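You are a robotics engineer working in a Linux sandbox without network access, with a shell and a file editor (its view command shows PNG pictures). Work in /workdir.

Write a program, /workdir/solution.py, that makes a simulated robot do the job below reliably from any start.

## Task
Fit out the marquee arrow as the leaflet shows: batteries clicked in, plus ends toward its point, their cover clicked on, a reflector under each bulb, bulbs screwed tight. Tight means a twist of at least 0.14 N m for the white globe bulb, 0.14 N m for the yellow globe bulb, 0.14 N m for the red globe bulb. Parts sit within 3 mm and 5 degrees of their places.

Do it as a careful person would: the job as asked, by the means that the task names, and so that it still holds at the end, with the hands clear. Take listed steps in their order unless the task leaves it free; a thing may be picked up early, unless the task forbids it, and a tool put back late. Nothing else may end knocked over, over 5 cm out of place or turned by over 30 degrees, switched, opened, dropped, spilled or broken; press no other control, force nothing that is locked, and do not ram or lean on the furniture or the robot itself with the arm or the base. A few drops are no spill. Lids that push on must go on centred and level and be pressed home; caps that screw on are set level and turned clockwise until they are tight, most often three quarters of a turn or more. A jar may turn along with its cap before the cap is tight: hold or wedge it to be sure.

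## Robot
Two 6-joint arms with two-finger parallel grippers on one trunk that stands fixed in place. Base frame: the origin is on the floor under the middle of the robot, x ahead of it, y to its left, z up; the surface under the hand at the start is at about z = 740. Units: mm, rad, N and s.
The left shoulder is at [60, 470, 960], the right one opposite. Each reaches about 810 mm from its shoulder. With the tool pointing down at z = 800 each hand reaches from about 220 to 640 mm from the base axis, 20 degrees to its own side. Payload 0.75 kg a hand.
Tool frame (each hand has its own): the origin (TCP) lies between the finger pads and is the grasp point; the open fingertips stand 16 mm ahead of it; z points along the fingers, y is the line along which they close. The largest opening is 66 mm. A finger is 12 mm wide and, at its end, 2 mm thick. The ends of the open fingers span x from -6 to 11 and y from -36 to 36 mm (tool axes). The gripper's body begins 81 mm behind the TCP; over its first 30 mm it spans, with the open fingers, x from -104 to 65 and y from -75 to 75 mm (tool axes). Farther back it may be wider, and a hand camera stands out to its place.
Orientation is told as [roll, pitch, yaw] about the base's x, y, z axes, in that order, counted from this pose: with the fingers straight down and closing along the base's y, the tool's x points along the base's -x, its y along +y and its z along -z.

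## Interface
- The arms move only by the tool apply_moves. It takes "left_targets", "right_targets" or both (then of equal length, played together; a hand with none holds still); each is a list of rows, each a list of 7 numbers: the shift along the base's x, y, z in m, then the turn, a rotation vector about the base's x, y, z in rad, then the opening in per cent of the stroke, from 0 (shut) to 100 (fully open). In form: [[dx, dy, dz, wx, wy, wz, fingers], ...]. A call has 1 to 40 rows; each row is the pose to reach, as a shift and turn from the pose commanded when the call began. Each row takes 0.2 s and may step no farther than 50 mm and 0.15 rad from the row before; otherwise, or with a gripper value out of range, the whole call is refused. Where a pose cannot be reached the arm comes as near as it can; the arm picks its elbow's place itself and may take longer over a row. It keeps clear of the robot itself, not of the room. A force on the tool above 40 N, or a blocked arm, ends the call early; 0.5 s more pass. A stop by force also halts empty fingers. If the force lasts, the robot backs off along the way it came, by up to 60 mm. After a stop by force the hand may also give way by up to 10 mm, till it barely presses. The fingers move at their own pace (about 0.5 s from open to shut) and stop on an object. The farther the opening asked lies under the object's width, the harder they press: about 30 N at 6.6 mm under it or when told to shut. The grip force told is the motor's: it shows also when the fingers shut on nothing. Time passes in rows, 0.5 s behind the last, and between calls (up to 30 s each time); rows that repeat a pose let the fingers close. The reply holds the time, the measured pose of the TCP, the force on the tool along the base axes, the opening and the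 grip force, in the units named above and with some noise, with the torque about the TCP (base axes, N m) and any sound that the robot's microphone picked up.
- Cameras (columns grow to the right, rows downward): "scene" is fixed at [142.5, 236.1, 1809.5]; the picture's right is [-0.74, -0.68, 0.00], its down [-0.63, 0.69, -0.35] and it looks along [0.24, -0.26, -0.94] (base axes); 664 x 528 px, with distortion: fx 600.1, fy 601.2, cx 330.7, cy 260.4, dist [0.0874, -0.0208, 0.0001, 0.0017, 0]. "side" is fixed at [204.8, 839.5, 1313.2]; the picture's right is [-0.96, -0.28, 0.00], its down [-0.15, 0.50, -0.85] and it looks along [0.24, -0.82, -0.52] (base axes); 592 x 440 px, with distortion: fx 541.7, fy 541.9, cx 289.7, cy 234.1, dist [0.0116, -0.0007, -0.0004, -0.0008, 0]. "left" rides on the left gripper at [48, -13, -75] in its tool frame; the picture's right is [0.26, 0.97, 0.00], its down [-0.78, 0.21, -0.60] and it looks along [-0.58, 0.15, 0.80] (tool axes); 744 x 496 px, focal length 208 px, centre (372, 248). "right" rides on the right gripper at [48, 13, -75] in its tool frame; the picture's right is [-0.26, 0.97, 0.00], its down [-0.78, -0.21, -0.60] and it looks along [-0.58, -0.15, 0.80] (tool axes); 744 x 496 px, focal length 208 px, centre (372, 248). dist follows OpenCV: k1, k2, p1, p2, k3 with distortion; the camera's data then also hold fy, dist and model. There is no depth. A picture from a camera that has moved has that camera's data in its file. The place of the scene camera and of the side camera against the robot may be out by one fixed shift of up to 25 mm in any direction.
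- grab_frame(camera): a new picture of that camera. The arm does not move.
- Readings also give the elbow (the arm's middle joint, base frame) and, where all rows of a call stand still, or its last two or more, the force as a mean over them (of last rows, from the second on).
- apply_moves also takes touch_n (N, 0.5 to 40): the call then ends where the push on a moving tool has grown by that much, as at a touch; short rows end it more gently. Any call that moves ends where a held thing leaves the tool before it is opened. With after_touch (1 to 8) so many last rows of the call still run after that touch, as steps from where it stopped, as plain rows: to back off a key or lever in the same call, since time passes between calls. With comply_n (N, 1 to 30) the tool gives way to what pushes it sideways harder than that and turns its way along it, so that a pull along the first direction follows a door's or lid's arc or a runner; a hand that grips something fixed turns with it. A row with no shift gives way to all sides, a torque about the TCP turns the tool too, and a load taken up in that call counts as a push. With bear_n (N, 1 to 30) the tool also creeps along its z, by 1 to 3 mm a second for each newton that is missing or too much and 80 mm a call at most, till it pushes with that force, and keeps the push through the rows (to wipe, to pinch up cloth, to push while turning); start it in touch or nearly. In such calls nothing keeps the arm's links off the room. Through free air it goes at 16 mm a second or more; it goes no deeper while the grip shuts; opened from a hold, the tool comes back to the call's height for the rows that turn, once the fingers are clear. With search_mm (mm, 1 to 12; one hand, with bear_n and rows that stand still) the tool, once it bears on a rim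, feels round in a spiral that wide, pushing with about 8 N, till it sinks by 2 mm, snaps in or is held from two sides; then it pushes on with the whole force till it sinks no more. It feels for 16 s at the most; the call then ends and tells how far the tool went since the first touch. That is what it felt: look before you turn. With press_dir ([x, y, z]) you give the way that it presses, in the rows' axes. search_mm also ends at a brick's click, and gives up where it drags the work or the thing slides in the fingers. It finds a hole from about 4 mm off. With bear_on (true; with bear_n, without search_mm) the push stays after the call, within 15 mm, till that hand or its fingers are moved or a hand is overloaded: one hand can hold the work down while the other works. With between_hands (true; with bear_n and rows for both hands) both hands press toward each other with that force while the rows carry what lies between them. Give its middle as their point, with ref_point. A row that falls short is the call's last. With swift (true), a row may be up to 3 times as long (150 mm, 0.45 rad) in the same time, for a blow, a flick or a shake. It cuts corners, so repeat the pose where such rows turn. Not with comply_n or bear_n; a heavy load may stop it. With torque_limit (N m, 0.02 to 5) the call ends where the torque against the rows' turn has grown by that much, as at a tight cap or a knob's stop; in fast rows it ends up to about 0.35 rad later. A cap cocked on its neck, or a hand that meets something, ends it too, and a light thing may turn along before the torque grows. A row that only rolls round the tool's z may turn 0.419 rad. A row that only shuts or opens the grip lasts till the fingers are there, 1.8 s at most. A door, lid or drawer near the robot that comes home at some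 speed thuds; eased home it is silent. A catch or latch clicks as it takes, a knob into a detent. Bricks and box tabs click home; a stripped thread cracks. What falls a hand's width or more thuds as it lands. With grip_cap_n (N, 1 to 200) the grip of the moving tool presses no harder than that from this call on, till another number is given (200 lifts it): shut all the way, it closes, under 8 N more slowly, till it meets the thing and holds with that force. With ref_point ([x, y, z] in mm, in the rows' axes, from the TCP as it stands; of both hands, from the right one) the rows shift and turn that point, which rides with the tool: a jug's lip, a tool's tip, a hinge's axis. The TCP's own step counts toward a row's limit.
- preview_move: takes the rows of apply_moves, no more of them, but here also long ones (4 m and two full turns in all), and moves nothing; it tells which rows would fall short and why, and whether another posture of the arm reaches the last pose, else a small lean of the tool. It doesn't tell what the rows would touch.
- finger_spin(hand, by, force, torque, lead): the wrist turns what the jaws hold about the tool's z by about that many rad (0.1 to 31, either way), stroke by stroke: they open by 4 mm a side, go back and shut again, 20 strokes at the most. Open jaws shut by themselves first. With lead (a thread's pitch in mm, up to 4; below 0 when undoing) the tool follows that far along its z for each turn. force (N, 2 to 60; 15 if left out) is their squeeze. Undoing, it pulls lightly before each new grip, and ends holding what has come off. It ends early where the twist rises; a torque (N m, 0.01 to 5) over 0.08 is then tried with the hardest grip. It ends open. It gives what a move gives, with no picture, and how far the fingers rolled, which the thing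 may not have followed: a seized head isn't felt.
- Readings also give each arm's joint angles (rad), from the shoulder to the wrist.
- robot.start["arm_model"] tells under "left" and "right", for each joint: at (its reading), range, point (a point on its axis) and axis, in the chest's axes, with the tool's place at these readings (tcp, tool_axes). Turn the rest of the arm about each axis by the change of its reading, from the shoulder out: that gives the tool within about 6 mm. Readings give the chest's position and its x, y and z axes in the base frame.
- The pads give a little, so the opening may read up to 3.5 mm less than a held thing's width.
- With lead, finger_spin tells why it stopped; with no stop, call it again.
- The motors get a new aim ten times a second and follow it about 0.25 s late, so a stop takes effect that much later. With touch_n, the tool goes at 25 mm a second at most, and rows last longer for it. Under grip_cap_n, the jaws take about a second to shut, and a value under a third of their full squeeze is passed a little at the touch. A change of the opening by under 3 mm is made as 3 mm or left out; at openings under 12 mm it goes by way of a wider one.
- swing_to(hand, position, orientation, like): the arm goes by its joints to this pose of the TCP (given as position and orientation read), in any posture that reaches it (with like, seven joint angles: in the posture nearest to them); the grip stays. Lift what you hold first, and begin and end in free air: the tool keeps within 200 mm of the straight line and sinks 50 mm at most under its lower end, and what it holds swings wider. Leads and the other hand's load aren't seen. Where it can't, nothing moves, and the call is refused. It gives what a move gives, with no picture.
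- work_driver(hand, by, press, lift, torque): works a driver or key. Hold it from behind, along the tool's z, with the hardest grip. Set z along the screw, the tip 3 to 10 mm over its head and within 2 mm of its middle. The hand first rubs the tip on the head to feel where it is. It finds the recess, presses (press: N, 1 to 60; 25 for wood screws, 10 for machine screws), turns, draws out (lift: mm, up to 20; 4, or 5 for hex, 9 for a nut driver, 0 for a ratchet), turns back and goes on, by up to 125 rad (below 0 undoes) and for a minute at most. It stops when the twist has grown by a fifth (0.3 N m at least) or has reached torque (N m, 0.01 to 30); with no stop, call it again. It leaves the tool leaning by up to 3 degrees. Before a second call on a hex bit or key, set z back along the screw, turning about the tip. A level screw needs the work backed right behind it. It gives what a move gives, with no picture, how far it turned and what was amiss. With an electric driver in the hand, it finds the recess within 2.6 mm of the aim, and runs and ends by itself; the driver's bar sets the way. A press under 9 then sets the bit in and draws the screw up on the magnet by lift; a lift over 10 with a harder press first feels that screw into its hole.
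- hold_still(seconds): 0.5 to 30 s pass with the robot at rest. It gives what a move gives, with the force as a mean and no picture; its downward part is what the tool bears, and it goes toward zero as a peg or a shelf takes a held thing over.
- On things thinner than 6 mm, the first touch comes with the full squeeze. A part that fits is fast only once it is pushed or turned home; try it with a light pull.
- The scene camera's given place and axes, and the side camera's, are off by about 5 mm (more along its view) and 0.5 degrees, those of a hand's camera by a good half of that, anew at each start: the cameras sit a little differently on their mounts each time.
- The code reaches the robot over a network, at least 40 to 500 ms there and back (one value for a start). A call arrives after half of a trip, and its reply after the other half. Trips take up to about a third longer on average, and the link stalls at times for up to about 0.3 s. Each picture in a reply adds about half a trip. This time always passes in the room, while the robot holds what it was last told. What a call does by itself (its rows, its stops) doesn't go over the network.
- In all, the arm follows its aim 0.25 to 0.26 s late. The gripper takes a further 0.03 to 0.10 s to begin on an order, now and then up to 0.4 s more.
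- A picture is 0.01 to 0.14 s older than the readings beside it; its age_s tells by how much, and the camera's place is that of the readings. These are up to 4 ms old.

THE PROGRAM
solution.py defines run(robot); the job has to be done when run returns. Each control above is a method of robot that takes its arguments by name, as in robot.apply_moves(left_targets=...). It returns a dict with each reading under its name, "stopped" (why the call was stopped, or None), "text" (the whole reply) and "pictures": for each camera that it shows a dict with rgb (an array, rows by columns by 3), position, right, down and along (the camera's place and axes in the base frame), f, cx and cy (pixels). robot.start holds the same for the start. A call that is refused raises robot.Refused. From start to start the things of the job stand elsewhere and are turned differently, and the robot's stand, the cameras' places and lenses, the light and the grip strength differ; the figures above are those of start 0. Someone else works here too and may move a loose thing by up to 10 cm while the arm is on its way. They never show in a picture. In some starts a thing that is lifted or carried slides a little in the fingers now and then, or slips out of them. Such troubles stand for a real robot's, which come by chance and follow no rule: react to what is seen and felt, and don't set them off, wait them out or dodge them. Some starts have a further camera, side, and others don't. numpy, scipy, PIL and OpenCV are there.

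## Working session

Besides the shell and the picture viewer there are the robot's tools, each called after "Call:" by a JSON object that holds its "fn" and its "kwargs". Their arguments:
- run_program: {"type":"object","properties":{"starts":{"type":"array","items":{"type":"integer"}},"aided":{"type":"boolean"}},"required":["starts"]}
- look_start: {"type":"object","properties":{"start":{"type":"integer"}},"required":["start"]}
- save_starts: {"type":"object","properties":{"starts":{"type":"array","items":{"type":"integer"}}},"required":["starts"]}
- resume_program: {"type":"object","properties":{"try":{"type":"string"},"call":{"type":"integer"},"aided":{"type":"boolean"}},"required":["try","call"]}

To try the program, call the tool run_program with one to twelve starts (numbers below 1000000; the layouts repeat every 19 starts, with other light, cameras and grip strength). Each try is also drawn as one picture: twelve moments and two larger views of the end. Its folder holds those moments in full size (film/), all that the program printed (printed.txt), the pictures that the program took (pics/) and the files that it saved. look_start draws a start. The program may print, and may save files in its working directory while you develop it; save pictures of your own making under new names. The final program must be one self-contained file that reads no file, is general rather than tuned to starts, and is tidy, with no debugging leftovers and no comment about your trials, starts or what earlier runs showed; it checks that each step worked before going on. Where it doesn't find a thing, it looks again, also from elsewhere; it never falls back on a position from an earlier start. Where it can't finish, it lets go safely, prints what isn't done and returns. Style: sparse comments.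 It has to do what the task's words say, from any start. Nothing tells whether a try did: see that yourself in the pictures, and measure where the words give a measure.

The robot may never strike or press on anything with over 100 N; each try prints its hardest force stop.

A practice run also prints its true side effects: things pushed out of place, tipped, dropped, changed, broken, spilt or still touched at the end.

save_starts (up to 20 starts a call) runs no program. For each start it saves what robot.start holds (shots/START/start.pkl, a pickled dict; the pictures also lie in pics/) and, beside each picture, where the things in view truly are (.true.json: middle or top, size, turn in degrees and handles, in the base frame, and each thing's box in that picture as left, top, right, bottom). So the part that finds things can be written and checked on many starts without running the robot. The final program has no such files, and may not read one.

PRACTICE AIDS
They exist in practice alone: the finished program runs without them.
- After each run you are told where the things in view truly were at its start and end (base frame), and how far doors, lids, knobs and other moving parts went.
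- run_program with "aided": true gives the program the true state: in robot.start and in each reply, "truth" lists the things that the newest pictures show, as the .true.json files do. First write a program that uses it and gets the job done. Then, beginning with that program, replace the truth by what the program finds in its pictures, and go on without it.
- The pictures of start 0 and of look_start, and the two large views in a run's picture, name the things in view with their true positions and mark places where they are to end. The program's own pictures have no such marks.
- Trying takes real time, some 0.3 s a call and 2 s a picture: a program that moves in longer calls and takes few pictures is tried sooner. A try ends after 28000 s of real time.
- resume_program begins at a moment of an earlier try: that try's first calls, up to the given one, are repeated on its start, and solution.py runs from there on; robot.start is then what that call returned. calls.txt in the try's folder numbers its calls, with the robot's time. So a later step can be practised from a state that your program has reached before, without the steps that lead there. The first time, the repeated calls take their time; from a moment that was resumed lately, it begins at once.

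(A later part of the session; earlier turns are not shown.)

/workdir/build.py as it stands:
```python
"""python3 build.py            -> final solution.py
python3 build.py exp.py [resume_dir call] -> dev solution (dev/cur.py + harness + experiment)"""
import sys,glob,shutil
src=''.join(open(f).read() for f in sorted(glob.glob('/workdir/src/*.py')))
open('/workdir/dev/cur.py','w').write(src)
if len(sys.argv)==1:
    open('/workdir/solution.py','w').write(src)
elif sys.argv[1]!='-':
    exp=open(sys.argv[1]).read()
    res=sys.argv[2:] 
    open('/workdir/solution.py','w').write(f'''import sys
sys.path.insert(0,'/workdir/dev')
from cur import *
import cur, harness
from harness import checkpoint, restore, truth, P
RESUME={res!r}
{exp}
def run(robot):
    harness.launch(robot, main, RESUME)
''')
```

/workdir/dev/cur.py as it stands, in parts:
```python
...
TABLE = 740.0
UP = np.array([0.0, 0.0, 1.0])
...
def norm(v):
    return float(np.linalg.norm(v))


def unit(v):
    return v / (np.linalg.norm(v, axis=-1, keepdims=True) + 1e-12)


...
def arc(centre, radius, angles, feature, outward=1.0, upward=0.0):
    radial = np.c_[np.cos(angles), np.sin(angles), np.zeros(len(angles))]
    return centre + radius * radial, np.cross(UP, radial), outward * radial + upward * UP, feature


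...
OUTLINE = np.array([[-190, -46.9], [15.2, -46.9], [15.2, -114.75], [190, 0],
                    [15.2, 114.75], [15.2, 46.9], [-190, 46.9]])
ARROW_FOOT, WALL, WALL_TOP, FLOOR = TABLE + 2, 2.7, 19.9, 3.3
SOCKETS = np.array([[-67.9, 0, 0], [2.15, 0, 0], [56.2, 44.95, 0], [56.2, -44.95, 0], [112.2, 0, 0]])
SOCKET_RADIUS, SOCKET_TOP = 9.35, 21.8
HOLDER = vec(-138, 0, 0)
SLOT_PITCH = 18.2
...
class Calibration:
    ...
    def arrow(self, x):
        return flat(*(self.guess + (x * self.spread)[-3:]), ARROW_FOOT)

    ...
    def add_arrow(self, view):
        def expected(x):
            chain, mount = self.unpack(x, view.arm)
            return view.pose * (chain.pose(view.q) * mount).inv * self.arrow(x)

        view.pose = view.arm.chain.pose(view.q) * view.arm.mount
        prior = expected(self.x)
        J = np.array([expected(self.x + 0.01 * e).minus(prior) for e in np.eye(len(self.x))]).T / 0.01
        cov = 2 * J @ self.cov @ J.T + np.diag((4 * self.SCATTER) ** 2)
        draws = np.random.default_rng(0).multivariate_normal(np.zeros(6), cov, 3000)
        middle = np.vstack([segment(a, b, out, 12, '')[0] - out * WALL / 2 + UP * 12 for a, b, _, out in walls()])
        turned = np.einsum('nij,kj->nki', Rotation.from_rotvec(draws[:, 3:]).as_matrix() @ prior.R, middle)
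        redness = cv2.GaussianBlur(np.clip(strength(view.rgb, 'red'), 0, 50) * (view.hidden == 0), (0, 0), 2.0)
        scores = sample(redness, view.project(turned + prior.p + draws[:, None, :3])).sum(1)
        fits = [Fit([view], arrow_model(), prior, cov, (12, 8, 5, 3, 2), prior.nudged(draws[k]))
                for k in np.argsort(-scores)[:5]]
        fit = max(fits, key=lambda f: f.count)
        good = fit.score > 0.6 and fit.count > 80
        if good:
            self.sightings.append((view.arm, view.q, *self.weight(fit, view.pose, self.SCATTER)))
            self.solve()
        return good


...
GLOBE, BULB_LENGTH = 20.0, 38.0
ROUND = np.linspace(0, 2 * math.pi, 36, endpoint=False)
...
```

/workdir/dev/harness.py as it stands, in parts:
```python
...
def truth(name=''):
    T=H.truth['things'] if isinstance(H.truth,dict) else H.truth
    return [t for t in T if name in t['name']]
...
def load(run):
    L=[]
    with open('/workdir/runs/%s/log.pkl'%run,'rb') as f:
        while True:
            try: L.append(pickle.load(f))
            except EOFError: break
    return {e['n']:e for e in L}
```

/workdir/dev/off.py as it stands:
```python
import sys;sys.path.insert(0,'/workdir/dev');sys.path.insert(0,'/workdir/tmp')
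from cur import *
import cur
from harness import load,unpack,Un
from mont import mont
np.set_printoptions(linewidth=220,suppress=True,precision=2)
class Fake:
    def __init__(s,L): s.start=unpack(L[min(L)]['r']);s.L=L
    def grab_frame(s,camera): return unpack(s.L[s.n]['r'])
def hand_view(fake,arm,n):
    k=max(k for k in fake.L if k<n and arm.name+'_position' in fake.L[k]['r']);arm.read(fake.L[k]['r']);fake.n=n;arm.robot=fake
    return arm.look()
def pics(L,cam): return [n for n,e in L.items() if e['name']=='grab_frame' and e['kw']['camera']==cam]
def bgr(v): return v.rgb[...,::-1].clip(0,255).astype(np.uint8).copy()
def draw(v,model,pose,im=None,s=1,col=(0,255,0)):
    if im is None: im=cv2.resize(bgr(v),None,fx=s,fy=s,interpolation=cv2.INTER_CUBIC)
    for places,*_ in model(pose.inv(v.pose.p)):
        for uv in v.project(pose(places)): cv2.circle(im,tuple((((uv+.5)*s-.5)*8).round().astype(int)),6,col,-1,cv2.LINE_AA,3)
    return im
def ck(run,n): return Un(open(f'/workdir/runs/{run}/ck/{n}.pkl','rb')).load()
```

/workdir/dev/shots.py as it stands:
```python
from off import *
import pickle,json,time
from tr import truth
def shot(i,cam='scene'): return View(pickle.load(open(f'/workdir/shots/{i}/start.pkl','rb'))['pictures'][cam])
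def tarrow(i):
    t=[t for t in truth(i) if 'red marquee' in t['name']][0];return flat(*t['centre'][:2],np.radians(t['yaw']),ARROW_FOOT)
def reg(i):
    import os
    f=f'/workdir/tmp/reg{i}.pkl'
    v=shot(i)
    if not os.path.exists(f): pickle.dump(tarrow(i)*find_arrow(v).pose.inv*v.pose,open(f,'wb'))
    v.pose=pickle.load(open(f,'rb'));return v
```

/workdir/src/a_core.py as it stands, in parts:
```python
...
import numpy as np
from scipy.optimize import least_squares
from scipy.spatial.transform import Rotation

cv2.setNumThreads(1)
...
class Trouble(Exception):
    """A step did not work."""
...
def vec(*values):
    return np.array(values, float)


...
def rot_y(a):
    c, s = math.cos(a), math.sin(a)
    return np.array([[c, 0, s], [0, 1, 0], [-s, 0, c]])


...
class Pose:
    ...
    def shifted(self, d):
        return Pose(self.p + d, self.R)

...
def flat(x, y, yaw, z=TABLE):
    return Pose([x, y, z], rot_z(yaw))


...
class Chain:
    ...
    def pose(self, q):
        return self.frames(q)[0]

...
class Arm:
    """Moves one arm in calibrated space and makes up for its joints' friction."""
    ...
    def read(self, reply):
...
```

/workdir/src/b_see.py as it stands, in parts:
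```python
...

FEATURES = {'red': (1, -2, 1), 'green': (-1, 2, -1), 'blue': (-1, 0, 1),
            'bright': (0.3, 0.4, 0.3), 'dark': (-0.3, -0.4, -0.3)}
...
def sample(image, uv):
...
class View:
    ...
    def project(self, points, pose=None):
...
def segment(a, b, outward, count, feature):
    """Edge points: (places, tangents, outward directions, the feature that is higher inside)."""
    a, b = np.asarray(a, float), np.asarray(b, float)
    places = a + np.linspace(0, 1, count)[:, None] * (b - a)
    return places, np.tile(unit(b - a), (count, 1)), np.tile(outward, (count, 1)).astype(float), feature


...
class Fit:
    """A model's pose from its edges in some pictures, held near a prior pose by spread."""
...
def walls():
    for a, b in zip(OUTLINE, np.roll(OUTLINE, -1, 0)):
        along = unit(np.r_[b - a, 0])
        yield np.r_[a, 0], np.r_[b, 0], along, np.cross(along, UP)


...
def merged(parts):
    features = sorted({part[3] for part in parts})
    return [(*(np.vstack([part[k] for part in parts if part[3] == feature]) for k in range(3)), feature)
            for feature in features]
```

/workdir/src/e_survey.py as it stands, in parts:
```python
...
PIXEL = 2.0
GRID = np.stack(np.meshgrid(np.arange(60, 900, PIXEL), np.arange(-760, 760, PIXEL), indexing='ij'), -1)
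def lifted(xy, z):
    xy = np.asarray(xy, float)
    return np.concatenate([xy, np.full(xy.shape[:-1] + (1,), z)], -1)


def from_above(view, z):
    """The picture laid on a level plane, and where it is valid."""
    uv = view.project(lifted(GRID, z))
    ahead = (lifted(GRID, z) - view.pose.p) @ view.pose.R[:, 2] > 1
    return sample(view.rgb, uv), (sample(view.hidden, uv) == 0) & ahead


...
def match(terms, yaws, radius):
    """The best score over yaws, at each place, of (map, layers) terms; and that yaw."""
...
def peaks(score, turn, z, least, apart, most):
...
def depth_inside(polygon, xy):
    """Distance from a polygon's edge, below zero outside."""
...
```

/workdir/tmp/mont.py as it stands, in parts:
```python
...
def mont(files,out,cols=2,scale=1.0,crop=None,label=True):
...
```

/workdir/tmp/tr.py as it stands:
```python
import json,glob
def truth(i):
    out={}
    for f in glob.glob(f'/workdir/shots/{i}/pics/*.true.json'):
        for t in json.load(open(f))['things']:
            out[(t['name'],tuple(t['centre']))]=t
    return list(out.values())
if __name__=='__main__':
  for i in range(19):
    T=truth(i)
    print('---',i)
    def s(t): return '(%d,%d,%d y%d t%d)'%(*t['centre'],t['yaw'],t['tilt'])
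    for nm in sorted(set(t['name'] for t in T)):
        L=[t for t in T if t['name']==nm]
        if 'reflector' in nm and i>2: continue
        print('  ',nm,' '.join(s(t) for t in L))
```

View /workdir/tmp/m.png

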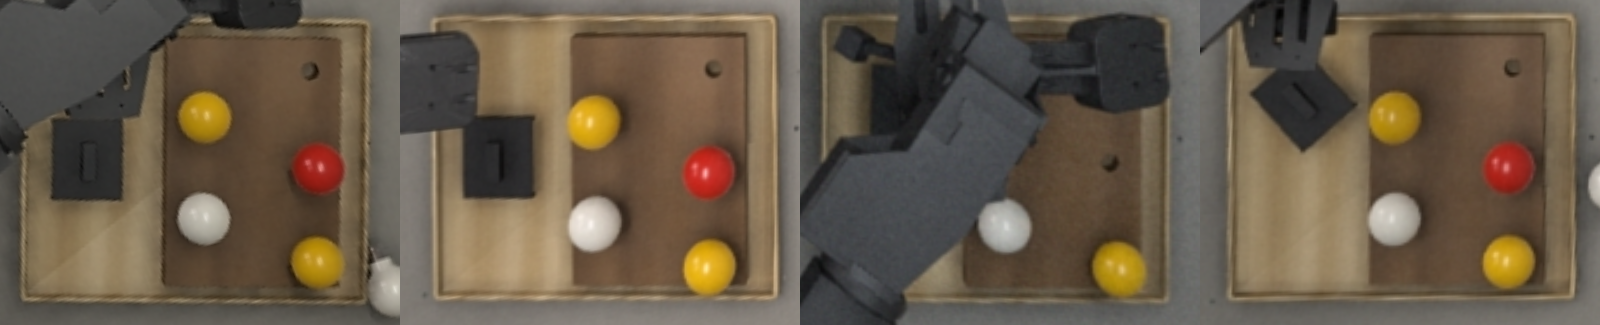

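```bash
cd /workdir; sed -i "s/'blue': (-1, 0, 1),$/'blue': (-1, 0, 1), 'wood': (1, 0, -1),/" src/b_see.py; cat >> src/e_survey.py <<'E'


# Colours against the table's grey: ranges of log(red / green), log(blue / green), log(brightness).
COLOURS = {'red': ((0.7, 9), (-0.8, 0.4), (-1.5, 0.6)),
           'yellow': ((0.02, 0.38), (-9, -0.7), (-1.0, 0.7)),
           'white': ((-0.09, 0.06), (-0.06, 0.14), (0.12, 9)),
           'green': ((-9, -0.2), (-0.7, 0), (-1.5, 0.5)),
           'dark': ((-0.25, 0.12), (-0.12, 0.3), (-9, -0.65)),
           'wood': ((0.035, 0.35), (-0.5, -0.09), (-1.0, 0.6)),
           'rack': ((0.13, 0.35), (-0.5, -0.12), (-1.0, -0.15))}
TRAYS = {'left': (160, 115), 'right': (140, 115)}
TRAY_FLOOR, TRAY_RIM, RACK_TOP = TABLE + 4, TABLE + 13, TABLE + 19


def share(rgb, grey, colour):
    """How well each pixel has a colour, from 0 to 1."""
    rgb = (rgb + 2) / (grey + 2)
    values = np.log(rgb[..., 0] / rgb[..., 1]), np.log(rgb[..., 2] / rgb[..., 1]), np.log(rgb.mean(-1))
    result = 1.0
    for value, (low, high), soft in zip(values, COLOURS[colour], (0.04, 0.05, 0.16)):
        result = result * np.clip(np.minimum(value - low, high - value) / soft + 0.5, 0, 1)
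    return result


def box(half_x, half_y, x0=0.0):
    return lambda x, y: (np.abs(x - x0) <= half_x) & (np.abs(y) <= half_y)


def frame(half_x, half_y, low, high, x0=0.0):
    return lambda x, y: box(half_x + high, half_y + high, x0)(x, y) & ~box(half_x + low, half_y + low, x0)(x, y)


def ring(low, high):
    return lambda x, y: (np.hypot(x, y) >= low) & (np.hypot(x, y) <= high)


def rectangle(half_x, half_y, x0=0.0):
    return np.array([[x0 + sx * half_x, sy * half_y, 0] for sx, sy in ((-1, -1), (1, -1), (1, 1), (-1, 1))], float)


def tray_model(half):
    def edges(eye):
        corners, parts = rectangle(*half), []
        for a, b in zip(corners, np.roll(corners, -1, 0)):
            out = np.cross(unit(b - a), UP)
            z = UP * (0 if (eye - a) @ out > 0 else TRAY_RIM - TABLE)
            parts.append(segment(a + z, b + z, out, 30, 'wood'))
        return merged(parts)
    return edges


class Survey:
    """Finds things in a picture from above, by colour and shape."""

    def __init__(self, view, grey):
        self.view, self.grey, self.planes = view, grey, {}

    def colour(self, name, z):
        if z not in self.planes:
            self.planes[z] = from_above(self.view, z)
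        image, valid = self.planes[z]
        return share(image, self.grey, name) * valid

    def tray(self, name):
        half = TRAYS[name]
        terms = [(self.colour('wood', TRAY_FLOOR + 2), [(1, frame(*half, -30, -2)), (-1, frame(*half, 4, 24))]),
                 (self.colour('rack', RACK_TOP), [(0.7 if name == 'right' else -0.7, box(66, 96, 45))])]
        found = peaks(*match(terms, np.radians(np.arange(0, 360, 4)), 230), TABLE, 0.35, 100, 1)
        return found and Fit([self.view], tray_model(half), found[0][1], [5, 5, 0.1, 1e-3, 1e-3, 0.04], (5, 3, 2)).pose

    def paper(self):
        """Where the leaflet's board stands or hides the table."""
        white = cv2.blur(np.float32(self.colour('white', TABLE)), (9, 9)) > 0.4
        white = cv2.morphologyEx(np.uint8(white), cv2.MORPH_CLOSE, np.ones((7, 7), np.uint8))
        return cv2.morphologyEx(white, cv2.MORPH_OPEN, np.ones((17, 17), np.uint8))

    def things(self, kind):
        """Scores and rough poses of loose parts of a kind, the likeliest first."""
        yaws, z = [0.0], TABLE + 12
        white = self.colour('white', z)
        if kind == 'battery':
            yaws = np.radians(np.arange(0, 360, 10))
            green = self.colour('green', z)
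            terms = [(green, [(0.8, box(14, 4, -8)), (-1, frame(17, 7, 3, 9, -8))]),
                     (white, [(0.3, box(5, 4, 16)), (-0.6, frame(25, 7, 4, 14))])]
        elif kind == 'cover':
            yaws = np.radians(np.arange(0, 180, 6))
            terms = [(self.colour('dark', z), [(1, box(30, 26)), (-1.2, frame(32, 28, 5, 14))]),
                     (white, [(-0.6, frame(32, 28, 5, 14))])]
        elif kind == 'reflector':
            terms = [(white, [(1, ring(13, 22)), (-0.5, ring(0, 6)), (-0.8, ring(29, 36))])]
        else:
            found = []
            for z in (TABLE + 21, TABLE + 43):
                terms = [(self.colour(kind, z), [(0.6, ring(0, 7)), (0.4, ring(8, 16)), (-1, ring(24, 32))])]
                found += peaks(*match(terms, yaws, 34), z, 0.4, 30, 5)
            return sorted(found, key=lambda f: -f[0])
        return peaks(*match(terms, yaws, 64), z, 0.35, 25, 8)
E
python3 build.py -; cat > tmp/a.py <<'E'
from shots import *
ims=[];TR={}
for i in range(19):
    v=reg(i);A=tarrow(i);t0=time.time()
    rg=np.vstack([segment(a+out*22,b+out*22,out,12,'')[0] for a,b,_,out in walls()])
    s=Survey(v,np.median(sample(v.rgb,v.project(A(rg))),0))
    im=from_above(v,746)[0][...,::-1].astype(np.uint8).copy()
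    px=lambda p:((np.array(p)[...,:2]-GRID[0,0])/PIXEL)[...,::-1].round().astype(np.int32)
    TR[i]={}
    for n in TRAYS:
        T=s.tray(n);TR[i][n]=T
        if T: cv2.polylines(im,[px(T(rectangle(*TRAYS[n])))],True,(255,0,0));cv2.circle(im,tuple(px(T([100,0,0]))),3,(255,0,0))
    im[s.paper()>0,1]//=2
    out=[]
    for kind,name in(('battery','green b'),('cover','cover'),('reflector','silver'),('white','white'),('yellow','yellow'),('red','red globe')):
        tr=np.array([t['centre'][:2] for t in truth(i) if name in t['name']]);F=s.things(kind)
        d=lambda p:np.linalg.norm(tr-p.p[:2],axis=1)
        hit={d(p).argmin():sc for sc,p in F[::-1] if d(p).min()<18}
        out.append('%s %d/%d %.2f F%s'%(kind[:3],len(hit),len(tr),min(hit.values(),default=0),[round(sc,1) for sc,p in F if d(p).min()>=18]))
        for sc,p in F: cv2.circle(im,tuple(px(p.p)),4,(0,255,0) if d(p).min()<18 else (0,0,255),1)
    print(i,'%.1fs'%(time.time()-t0),' | '.join(out));ims.append(im[::-1,::-1])
pickle.dump(TR,open('tmp/trays.pkl','wb'))
mont([ims[k] for k in(0,2,5,6,9,10,13,14)],'tmp/m.png',2)
E
./py tmp/a.py
```

```text
0 7.1s bat 2/3 1.10 F[0.6, 0.5, 0.4] | cov 1/1 0.97 F[0.7, 0.7, 0.6, 0.6, 0.6, 0.5, 0.5] | ref 5/5 0.87 F[0.4, 0.4] | whi 2/2 0.93 F[1.0, 1.0, 0.7, 0.7, 0.7, 0.7, 0.6, 0.6] | yel 2/2 0.60 F[0.6, 0.5, 0.4] | red 1/1 0.92 F[0.5, 0.5, 0.5, 0.5]
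1 6.7s bat 3/3 1.10 F[0.6, 0.5, 0.4, 0.4, 0.4] | cov 1/1 0.60 F[0.5, 0.5, 0.5, 0.4, 0.4, 0.4, 0.4] | ref 5/5 1.00 F[0.5, 0.4, 0.4] | whi 2/2 0.81 F[0.7, 0.7, 0.7, 0.7, 0.7, 0.7] | yel 2/2 0.93 F[] | red 1/1 0.94 F[]
2 7.2s bat 3/3 0.98 F[0.5, 0.5, 0.5, 0.5, 0.4] | cov 1/1 1.00 F[0.6, 0.6, 0.6, 0.5, 0.5, 0.5, 0.5] | ref 5/5 1.00 F[0.4, 0.4] | whi 2/2 0.80 F[0.8, 0.7, 0.7, 0.7, 0.7, 0.6] | yel 2/2 0.85 F[] | red 1/1 0.93 F[0.5, 0.5, 0.4, 0.4, 0.4]
3 7.0s bat 3/3 1.08 F[0.6, 0.5, 0.4, 0.4, 0.4] | cov 1/1 0.96 F[0.8, 0.7, 0.6, 0.5, 0.5, 0.5, 0.4] | ref 3/5 0.37 F[0.4] | whi 1/2 0.86 F[0.7, 0.7, 0.7, 0.7, 0.7, 0.7, 0.7, 0.7] | yel 2/2 0.95 F[0.5, 0.5] | red 1/1 0.97 F[0.5, 0.5, 0.5, 0.4]
4 6.6s bat 3/3 1.07 F[0.7, 0.5, 0.4] | cov 1/1 0.60 F[0.7, 0.6, 0.5, 0.5, 0.5, 0.5, 0.5] | ref 5/5 0.97 F[0.4] | whi 2/2 0.75 F[0.6, 0.6, 0.6, 0.6, 0.6, 0.6] | yel 1/2 0.96 F[] | red 1/1 0.92 F[0.9]
5 6.9s bat 3/3 0.91 F[0.9, 0.6, 0.5, 0.5, 0.4] | cov 1/1 0.84 F[0.6, 0.6, 0.6, 0.5, 0.5, 0.5, 0.5] | ref 2/5 0.54 F[] | whi 2/2 0.78 F[0.8, 0.8, 0.8, 0.8, 0.7, 0.7] | yel 2/2 0.96 F[0.6, 0.6, 0.5, 0.5, 0.5, 0.5] | red 1/1 0.98 F[0.5, 0.5, 0.5, 0.4]
6 7.1s bat 2/3 1.10 F[0.6, 0.5, 0.4, 0.4] | cov 1/1 0.98 F[0.8, 0.6, 0.5, 0.5, 0.5, 0.4, 0.4] | ref 5/5 0.64 F[0.5, 0.4, 0.4] | whi 2/2 0.90 F[0.7, 0.7, 0.7, 0.7, 0.7, 0.6] | yel 2/2 0.96 F[] | red 1/1 0.94 F[]
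7 6.9s bat 3/3 1.10 F[0.6, 0.5, 0.4, 0.4] | cov 0/1 0.00 F[0.6, 0.5, 0.5, 0.5, 0.5, 0.4, 0.4, 0.4] | ref 5/5 1.00 F[0.5, 0.5, 0.4] | whi 2/2 0.97 F[0.7, 0.7, 0.6, 0.6, 0.6, 0.6] | yel 2/2 0.92 F[] | red 1/1 0.96 F[]
8 7.0s bat 3/3 1.07 F[0.6, 0.5, 0.4, 0.4] | cov 1/1 1.00 F[0.6, 0.5, 0.5, 0.5, 0.5, 0.4, 0.4] | ref 5/5 0.99 F[0.5] | whi 2/2 1.00 F[0.7, 0.7, 0.7, 0.7, 0.7, 0.7] | yel 2/2 0.93 F[] | red 1/1 0.93 F[]
9 6.9s bat 3/3 1.03 F[0.5, 0.4] | cov 1/1 0.89 F[0.7, 0.6, 0.5, 0.5, 0.5, 0.5, 0.5] | ref 5/5 0.50 F[] | whi 2/2 0.99 F[0.8, 0.8, 0.7, 0.7, 0.7, 0.6] | yel 2/2 0.96 F[] | red 1/1 0.95 F[0.5, 0.5, 0.5, 0.5, 0.4]
10 6.7s bat 3/3 1.03 F[0.5, 0.4] | cov 1/1 0.96 F[0.7, 0.6, 0.5, 0.5, 0.5, 0.4, 0.4] | ref 5/5 0.98 F[0.5, 0.4, 0.4] | whi 2/2 0.99 F[0.8, 0.7, 0.7, 0.7, 0.7, 0.7] | yel 2/2 0.98 F[] | red 1/1 1.00 F[]
11 6.6s bat 3/3 0.98 F[0.7, 0.4, 0.4, 0.4, 0.4] | cov 1/1 0.85 F[0.8, 0.7, 0.6, 0.6, 0.5, 0.5, 0.5] | ref 5/5 0.78 F[0.4] | whi 2/2 0.99 F[0.7, 0.7, 0.7, 0.7, 0.7, 0.7] | yel 2/2 0.97 F[] | red 1/1 0.95 F[]
12 6.7s bat 3/3 1.10 F[0.6, 0.5, 0.4] | cov 1/1 0.99 F[0.6, 0.5, 0.5, 0.5, 0.4, 0.4, 0.4] | ref 5/5 0.84 F[0.5, 0.4] | whi 2/2 0.98 F[0.7, 0.7, 0.7, 0.7, 0.7, 0.7] | yel 2/2 0.93 F[] | red 1/1 0.93 F[]
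13 6.7s bat 3/3 1.09 F[0.5, 0.4, 0.4] | cov 1/1 0.85 F[0.6, 0.5, 0.5, 0.5, 0.5, 0.4, 0.4] | ref 5/5 0.54 F[0.5, 0.4, 0.4] | whi 2/2 1.00 F[0.7, 0.7, 0.7, 0.7, 0.7, 0.7] | yel 2/2 0.92 F[] | red 1/1 0.95 F[]
14 6.8s bat 3/3 0.73 F[0.5, 0.4, 0.4, 0.4] | cov 0/1 0.00 F[0.7, 0.6, 0.6, 0.6, 0.6, 0.6, 0.5, 0.5] | ref 5/5 0.57 F[0.4, 0.4, 0.4] | whi 2/2 1.00 F[0.8, 0.8, 0.8, 0.8, 0.7, 0.7] | yel 2/2 0.92 F[] | red 1/1 0.96 F[0.4]
15 7.1s bat 3/3 1.09 F[0.5, 0.4, 0.4, 0.4, 0.4] | cov 1/1 0.62 F[0.6, 0.6, 0.6, 0.6, 0.5, 0.5, 0.5] | ref 5/5 0.85 F[0.4] | whi 2/2 0.99 F[0.7, 0.7, 0.7, 0.7, 0.7, 0.7] | yel 2/2 0.93 F[] | red 1/1 0.63 F[0.4]
16 7.5s bat 2/3 1.07 F[0.6, 0.6, 0.5, 0.5, 0.4, 0.4] | cov 1/1 0.65 F[0.7, 0.7, 0.6, 0.6, 0.6, 0.6, 0.5] | ref 5/5 0.90 F[] | whi 1/2 1.00 F[0.8, 0.8, 0.7, 0.7, 0.7, 0.6, 0.6, 0.6] | yel 1/2 0.96 F[0.4] | red 1/1 0.92 F[0.9, 0.5, 0.5, 0.5, 0.4]
17 7.2s bat 3/3 0.58 F[0.6, 0.5, 0.4, 0.4, 0.4] | cov 1/1 0.86 F[0.6, 0.6, 0.5, 0.5, 0.4, 0.4, 0.4] | ref 5/5 0.73 F[0.5, 0.4] | whi 2/2 0.98 F[0.7, 0.7, 0.7, 0.7, 0.7, 0.7] | yel 2/2 0.96 F[] | red 1/1 0.91 F[]
18 7.8s bat 3/3 1.09 F[0.5, 0.4, 0.4] | cov 1/1 0.86 F[0.8, 0.6, 0.5, 0.5, 0.5, 0.5, 0.5] | ref 5/5 0.98 F[0.4, 0.4, 0.4] | whi 2/2 0.99 F[0.6, 0.6, 0.6, 0.6, 0.6, 0.6] | yel 2/2 0.95 F[] | red 1/1 0.95 F[]
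```

View /workdir/tmp/m.png

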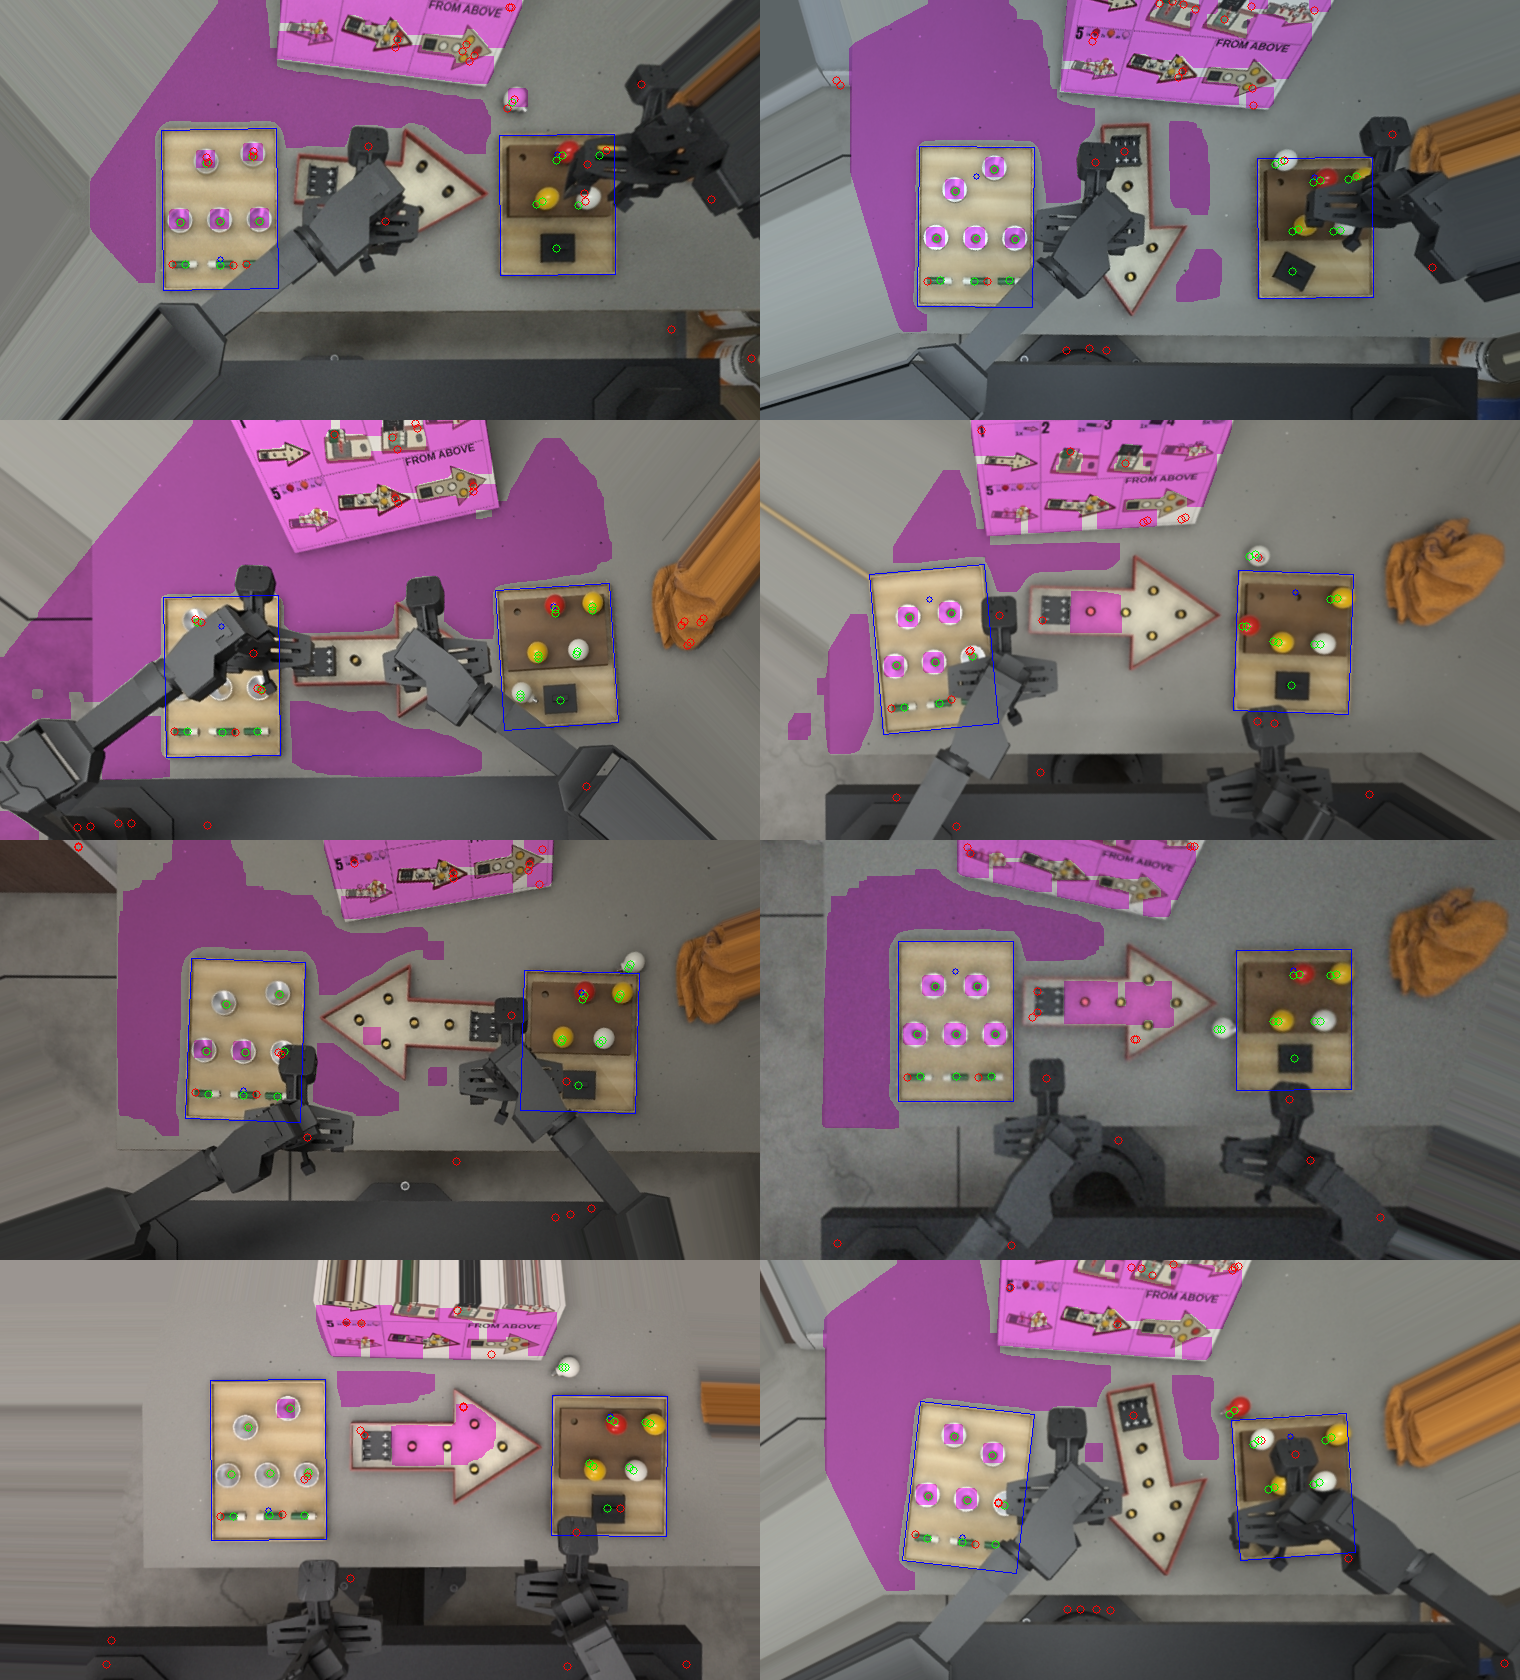

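```bash
cd /workdir; python3 - <<'E'
import re
s=open('src/e_survey.py').read()
s=s.replace("""           'white': ((-0.09, 0.06), (-0.06, 0.14), (0.12, 9)),
""","""           'white': ((-0.09, 0.06), (-0.06, 0.14), (0.2, 9)),
           'silver': ((-0.1, 0.03), (0.015, 0.16), (-0.15, 9)),
           'paper': ((-0.09, 0.09), (-0.08, 0.14), (0.3, 9)),
           'cloth': ((0.36, 0.9), (-9, -0.45), (-1.6, 0.4)),
""")
a=s.index("    def paper(self):");b=s.index("    def things(self")
s=s[:a]+'''    def clutter(self):
        """Where the leaflet's board or a cloth stands or hides the table."""
        image = np.uint8(self.colour('paper', TABLE) + self.colour('cloth', TABLE) > 0.5)
        outlines, _ = cv2.findContours(cv2.morphologyEx(image, cv2.MORPH_OPEN, np.ones((3, 3), np.uint8)),
                                       cv2.RETR_EXTERNAL, cv2.CHAIN_APPROX_SIMPLE)
        image[:] = 0
        for outline in outlines:
            if cv2.contourArea(outline) * PIXEL ** 2 > 70 ** 2:
                cv2.fillConvexPoly(image, cv2.convexHull(outline), 1)
        return image

'''+s[b:]
s=s.replace("""            terms = [(white, [(1, ring(13, 22)), (-0.5, ring(0, 6)), (-0.8, ring(29, 36))])]
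""","""            silver = np.maximum(white, self.colour('silver', z))
            terms = [(silver, [(1, ring(13, 22)), (-0.4, ring(0, 6)), (-0.8, ring(29, 36))])]
""")
open('src/e_survey.py','w').write(s)
s=open('src/a_core.py').read()
s=s.replace("from scipy.optimize import least_squares\n","from scipy.optimize import least_squares\nfrom scipy.sparse import csgraph, csr_matrix\n")
open('src/a_core.py','w').write(s)
E
cat > src/f_bench.py <<'E'


# --------------------------------------------------------------- the bench

BULBS = ('white', 'white', 'yellow', 'yellow', 'red')
BATTERY_SEAT, COVER_SEAT, BULB_SEAT, THREAD, PITCH = 15.0, 16.0, 48.0, 9.0, 3.0
LYING = Pose([0, 0, 0], rot_y(math.pi / 2))


class Part:
    def __init__(self, kind, pose):
        self.kind, self.pose = kind, pose

    @property
    def balls(self):
        """Spheres, as x, y, z and radius in its own frame, that together hold the part."""
        if self.kind == 'battery':
            return np.array([[0, 0, z, 7.5] for z in range(-20, 21, 5)])
        if self.kind == 'reflector':
            return np.array([[r * math.cos(a), r * math.sin(a), z, 5] for a in ROUND[::2] for r, z in ((20, 12), (12, 5))])
        if self.kind == 'cover':
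            return np.array([[x, y, 4, 6] for x in range(-28, 29, 7) for y in range(-24, 25, 8)]
                            + [[x, 0, 15, 6] for x in range(-10, 11, 5)], float)
        return np.array([[0, 0, 0, GLOBE], [0, 0, -19, 9.5], [0, 0, -27, 6.5], [0, 0, -32, 6.5]])


def gripper_points(opening):
    """Points on the fingers, the gripper's body and the camera, in the tool frame."""
    points = []
    for back in (0, 3, 7, 12, 18, 25, 33, 42, 52, 65, 85):
        for x in np.linspace(max(-1.6 - 0.36 * back, -27), min(8 + 0.2 * back + 0.5 * max(0, back - 50), 27), 3):
            for y in (0.1 * back, min(2.4 + 0.426 * back, 28)):
                points += [[x, side * (opening / 2 + y), 16 - back] for side in (1, -1)]
    points += [[x, y, -81] for x in np.linspace(-104, 65, 12) for y in np.linspace(-75, 75, 11) if min(abs(x), abs(y)) < 46]
    points += [[x, y, -111] for x in (-108, 70) for y in np.linspace(-45, 45, 7)]
    return np.array(points + [[x, y, -68] for x in (40, 60) for y in (-28, -14, 0, 14, 28)])


def cells(points):
    """Columns and rows of points in the maps."""
    return ((np.asarray(points)[..., :2] - GRID[0, 0]) / PIXEL)[..., ::-1]


def stamp(heights, corners, top, filled=True):
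    layer, polygon = np.zeros_like(heights), [np.int32(cells(corners) * 16)]
    if filled:
        cv2.fillPoly(layer, polygon, top, shift=4)
    else:
        cv2.polylines(layer, polygon, True, top, 2, shift=4)
    np.maximum(heights, layer, out=heights)


def stamp_ball(heights, centre, radius):
    column, row = cells(centre).round().astype(int)
    window = slice(max(row - 12, 0), max(row + 13, 0)), slice(max(column - 12, 0), max(column + 13, 0))
    rise = radius ** 2 - ((GRID[window] - centre[:2]) ** 2).sum(-1)
    heights[window] = np.maximum(heights[window], (centre[2] + np.sqrt(np.abs(rise))) * (rise > 0))


def widened(heights, margin):
    size = 2 * round(margin / PIXEL) + 1
    return cv2.dilate(heights, cv2.getStructuringElement(cv2.MORPH_ELLIPSE, (size, size)))


def headroom(heights, poses, points):
    """For each pose, how far the lowest of the points that ride on it is above what lies under it."""
    world = np.einsum('nij,kj->nki', [pose.R for pose in poses], points) + np.array([pose.p for pose in poses])[:, None]
    return (world[..., 2] - sample(heights, cells(world).round())).min(1)


class Bench:
    """What is known of the table: trays, clutter, the arrow with its fitted parts, and loose parts."""

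    def __init__(self, arrow, trays, clutter):
        self.arrow, self.home, self.trays = arrow, arrow, trays
        self.loose, self.fitted = [], {}
        self.ground = np.full(GRID.shape[:2], TABLE, np.float32)
        for name, tray in trays.items():
            stamp(self.ground, tray(rectangle(*TRAYS[name])), TRAY_FLOOR)
            stamp(self.ground, tray(rectangle(*np.subtract(TRAYS[name], 2))), TRAY_RIM, filled=False)
        stamp(self.ground, trays['right'](rectangle(70, 100, 45)), RACK_TOP)
        corners = np.vstack([trays[name](rectangle(*TRAYS[name])) for name in trays] + [arrow(lifted(OUTLINE, 0))])
        self.known = cv2.convexHull(np.float32(corners[:, :2]))[:, 0].astype(float)
        self.inside = np.float32(depth_inside(self.known, GRID))
        clutter = np.uint8((clutter > 0) & (self.inside < -5))
        depth = cv2.distanceTransform(clutter, cv2.DIST_L2, 3) * PIXEL
        self.ground = np.maximum(self.ground, (TABLE + np.minimum(30 + 1.4 * depth, 150)) * clutter).astype(np.float32)

    @staticmethod
    def seat(kind, k):
        """Where a part belongs, in the arrow's frame."""
        if kind == 'battery':
            return LYING.shifted(HOLDER + [0, (0, SLOT_PITCH, -SLOT_PITCH)[k], BATTERY_SEAT])
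        if kind == 'cover':
            return Pose(HOLDER + COVER_SEAT * UP)
        return Pose(SOCKETS[k] + UP * (FLOOR if kind == 'reflector' else BULB_SEAT))

    @property
    def bare(self):
        return [k for k in range(5) if all(key[1] != k for key in self.fitted if key[0] not in ('battery', 'cover'))]

    def heights(self, without=None, arrow=True):
        heights, parts = self.ground.copy(), list(self.loose)
        if arrow:
            outline = self.arrow(lifted(OUTLINE, 0))
            stamp(heights, outline, ARROW_FOOT + FLOOR)
            stamp(heights, outline, ARROW_FOOT + WALL_TOP, filled=False)
            stamp(heights, self.arrow(rectangle(29, 28.5, HOLDER[0])), ARROW_FOOT + 22)
            for socket in SOCKETS:
                stamp(heights, self.arrow(arc(socket, SOCKET_RADIUS, ROUND, None)[0]), ARROW_FOOT + SOCKET_TOP)
            parts += [Part(kind, self.arrow * self.seat(kind, k)) for kind, k in self.fitted]
        for part in parts:
            if part is not without:
                for ball in part.balls:
                    stamp_ball(heights, part.pose(ball[:3]), ball[3])
        return heights


# -------------------------------------------------------- moving the arrow

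RIM = np.vstack([segment(a, b, out, int(norm(b - a) / 12) + 2, None)[0] for a, b, _, out in walls()])
WEIGHT_CENTRE = vec(-10, 0, 0)


def shoulder_distance(arm, points):
    return np.linalg.norm((points - arm.chain.base.p)[..., :2], axis=-1)


class Routes:
    """The ways along which the arrow can slide over the table from where it is. A state is x, y, yaw."""

    STEP = vec(10, 10, math.radians(7.5))
    LEVER = vec(1, 1, 160)

    def __init__(self, bench):
        self.bench, self.start = bench, vec(*bench.arrow.p[:2], bench.arrow.yaw)
        blocked = bench.heights(arrow=False) > TABLE + 1
        blocked |= (bench.inside < -70) & (GRID[..., 0] > bench.known[:, 0].mean())
        self.gaps = cv2.distanceTransform(np.uint8(~blocked), cv2.DIST_L2, 5) * PIXEL - 1
        self.least = min(6.0, float(self.gap(self.start)) - 2)
        counts = vec(30, 24, 24).astype(int)
        axes = [np.arange(-n, n + (k < 2)) for k, n in enumerate(counts)]
        self.states = self.start + np.stack(np.meshgrid(*axes, indexing='ij'), -1) * self.STEP
        gap = np.stack([self.gap(states) for states in self.states])
        toll = np.where(gap >= self.least, 1 + (np.maximum(0, 25 - gap) / 9) ** 2, np.inf)
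        toll[[0, -1]] = toll[:, [0, -1]] = np.inf
        index, links = np.arange(toll.size).reshape(toll.shape), []
        for step in np.array(list(np.ndindex(3, 3, 3))[14:]) - 1:
            cost = norm(step * self.STEP * self.LEVER) * (toll + np.roll(toll, step, (0, 1, 2))) / 2
            links.append([a[np.isfinite(cost)] for a in (cost, index, np.roll(index, step, (0, 1, 2)))])
        cost, a, b = (np.concatenate(column) for column in zip(*links))
        graph = csr_matrix((cost, (a, b)), shape=(toll.size,) * 2)
        self.costs, self.before = csgraph.dijkstra(graph, False, index[tuple(counts)], return_predecessors=True)
        self.states, self.toll = self.states.reshape(-1, 3), toll.ravel()

    @staticmethod
    def place(states, points):
        x, y, yaw = np.moveaxis(np.asarray(states)[..., None], -2, 0)
        c, s, (u, v) = np.cos(yaw), np.sin(yaw), np.atleast_2d(points).T[:2]
        return lifted(np.stack([x + c * u - s * v, y + s * u + c * v], -1), TABLE)

    def gap(self, states):
        """The arrow's distance from other things; below zero where it might tip off the table."""
        held = sample(self.bench.inside, cells(self.place(states, WEIGHT_CENTRE)))[..., 0] > 15
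        return np.where(held, sample(self.gaps, cells(self.place(states, RIM))).min(-1), -99)

    def serves(self, states, arm, point, reach):
        """Whether the arm can press straight down on that point of the arrow."""
        world = self.place(states, point)
        return ((shoulder_distance(arm, world) < reach) & (sample(self.bench.inside, cells(world)) > 0))[..., 0]

    def to(self, penalty):
        """Corners of the way to the state with the least cost and penalty."""
        total = self.costs + 25 * self.toll + penalty
        if not np.isfinite(total.min()):
            raise Trouble('the arrow cannot be slid into reach')
        way = [int(np.argmin(total))]
        while self.before[way[-1]] >= 0:
            way.append(self.before[way[-1]])
        way = self.states[way[::-1]]
        way[:, 2] = np.unwrap(way[:, 2])
        gaps, corners, k = self.gap(way), [way[0]], 0
        while k < len(way) - 1:
            k = next(n for n in range(len(way) - 1, k, -1) if n == k + 1 or self.direct(way[k:n + 1], gaps[k:n + 1]))
            corners.append(way[k])
        return corners

    def direct(self, way, gaps):
        wanted = np.minimum(np.interp(np.linspace(0, 1, 40), np.linspace(0, 1, len(gaps)), gaps) - 3, 16)
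        return bool((self.gap(np.linspace(way[0], way[-1], 40)) >= np.maximum(wanted, self.least - 1)).all())
E
python3 build.py -; cat >> dev/shots.py <<'E'
class FR:
    def __init__(s,i): s.start=pickle.load(open(f'/workdir/shots/{i}/start.pkl','rb'))
def tbench(i):
    v=reg(i);A=tarrow(i);TR=pickle.load(open('/workdir/tmp/trays.pkl','rb'))[i]
    rg=np.vstack([segment(a+out*22,b+out*22,out,12,'')[0] for a,b,_,out in walls()])
    s=Survey(v,np.median(sample(v.rgb,v.project(A(rg))),0))
    B=Bench(A,TR,s.clutter())
    for t in truth(i):
        if 'globe' in t['name'] and t['centre'][2]!=775: B.loose.append(Part(t['name'].split()[0],Pose(np.array(t['centre'])+[0,0,4])))
    return B,v,[Arm(FR(i),h) for h in('left','right')]
px=lambda p:cells(p).round().astype(np.int32)
E
cat > tmp/a.py <<'E'
from shots import *
ims=[]
for i in range(19):
    B,v,(L,R)=tbench(i);t0=time.time()
    im=cv2.cvtColor(np.uint8(np.clip(220-(B.heights()-740)*5,0,255)),cv2.COLOR_GRAY2BGR)
    phases=[[(L,HOLDER)],[(R,HOLDER)],[(L,s) for s in SOCKETS],[(R,s) for s in SOCKETS]];out=[]
    try:
      for n,ph in enumerate(phases):
        while ph:
            r=Routes(B);ph[:]=[(a,p) for a,p in ph if not r.serves(r.start,a,p,585)]
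            if not ph: break
            miss=np.array([~r.serves(r.states,a,p,575) for a,p in ph])
            pen=np.where(miss.all(0),np.inf,300*miss.any(0)+60*miss.sum(0))
            if n<3:
                m=np.array([~r.serves(r.states,a,p,575) for a,p in phases[n+1]]);pen=pen+200*m.any(0)
            c=r.to(pen);B.arrow=flat(*c[-1],ARROW_FOOT);out.append('%d:%d(%d,%d,%d)'%(n,len(c)-1,c[-1][0],c[-1][1],np.degrees(c[-1][2])))
            cv2.polylines(im,[px(B.arrow(lifted(OUTLINE,0)))],True,[(0,160,0),(0,0,0),(255,0,0),(0,0,255)][n],1)
    except Trouble as e: out.append('FAIL')
    print(i,'%.0fs'%(time.time()-t0),' '.join(out));cv2.polylines(im,[px(B.known)],True,(255,0,255));ims.append(im[::-1,::-1][40:,130:-130].copy())
mont([ims[k] for k in(0,2,6,8,9,10,11,13,15)],'tmp/m.png',3)
E
./py tmp/a.py
```

```text
Traceback (most recent call last):
  File "/workdir/tmp/a.py", line 12, in <module>
    miss=np.array([~r.serves(r.states,a,p,575) for a,p in ph])
                    ~~~~~~~~^^^^^^^^^^^^^^^^^^
  File "/workdir/dev/cur.py", line 1121, in serves
    return ((shoulder_distance(arm, world) < reach) & (sample(self.bench.inside, cells(world)) > 0))[..., 0]
                                                       ~~~~~~^^^^^^^^^^^^^^^^^^^^^^^^^^^^^^^^^
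  File "/workdir/dev/cur.py", line 355, in sample
    values = cv2.remap(image, uv[..., 0], uv[..., 1], cv2.INTER_LINEAR, borderMode=cv2.BORDER_REPLICATE)
cv2.error: OpenCV(4.12.0) /io/opencv/modules/imgproc/src/imgwarp.cpp:1713: error: (-215:Assertion failed) dst.cols < SHRT_MAX && dst.rows < SHRT_MAX && src.cols < SHRT_MAX && src.rows < SHRT_MAX in function 'remap'
```

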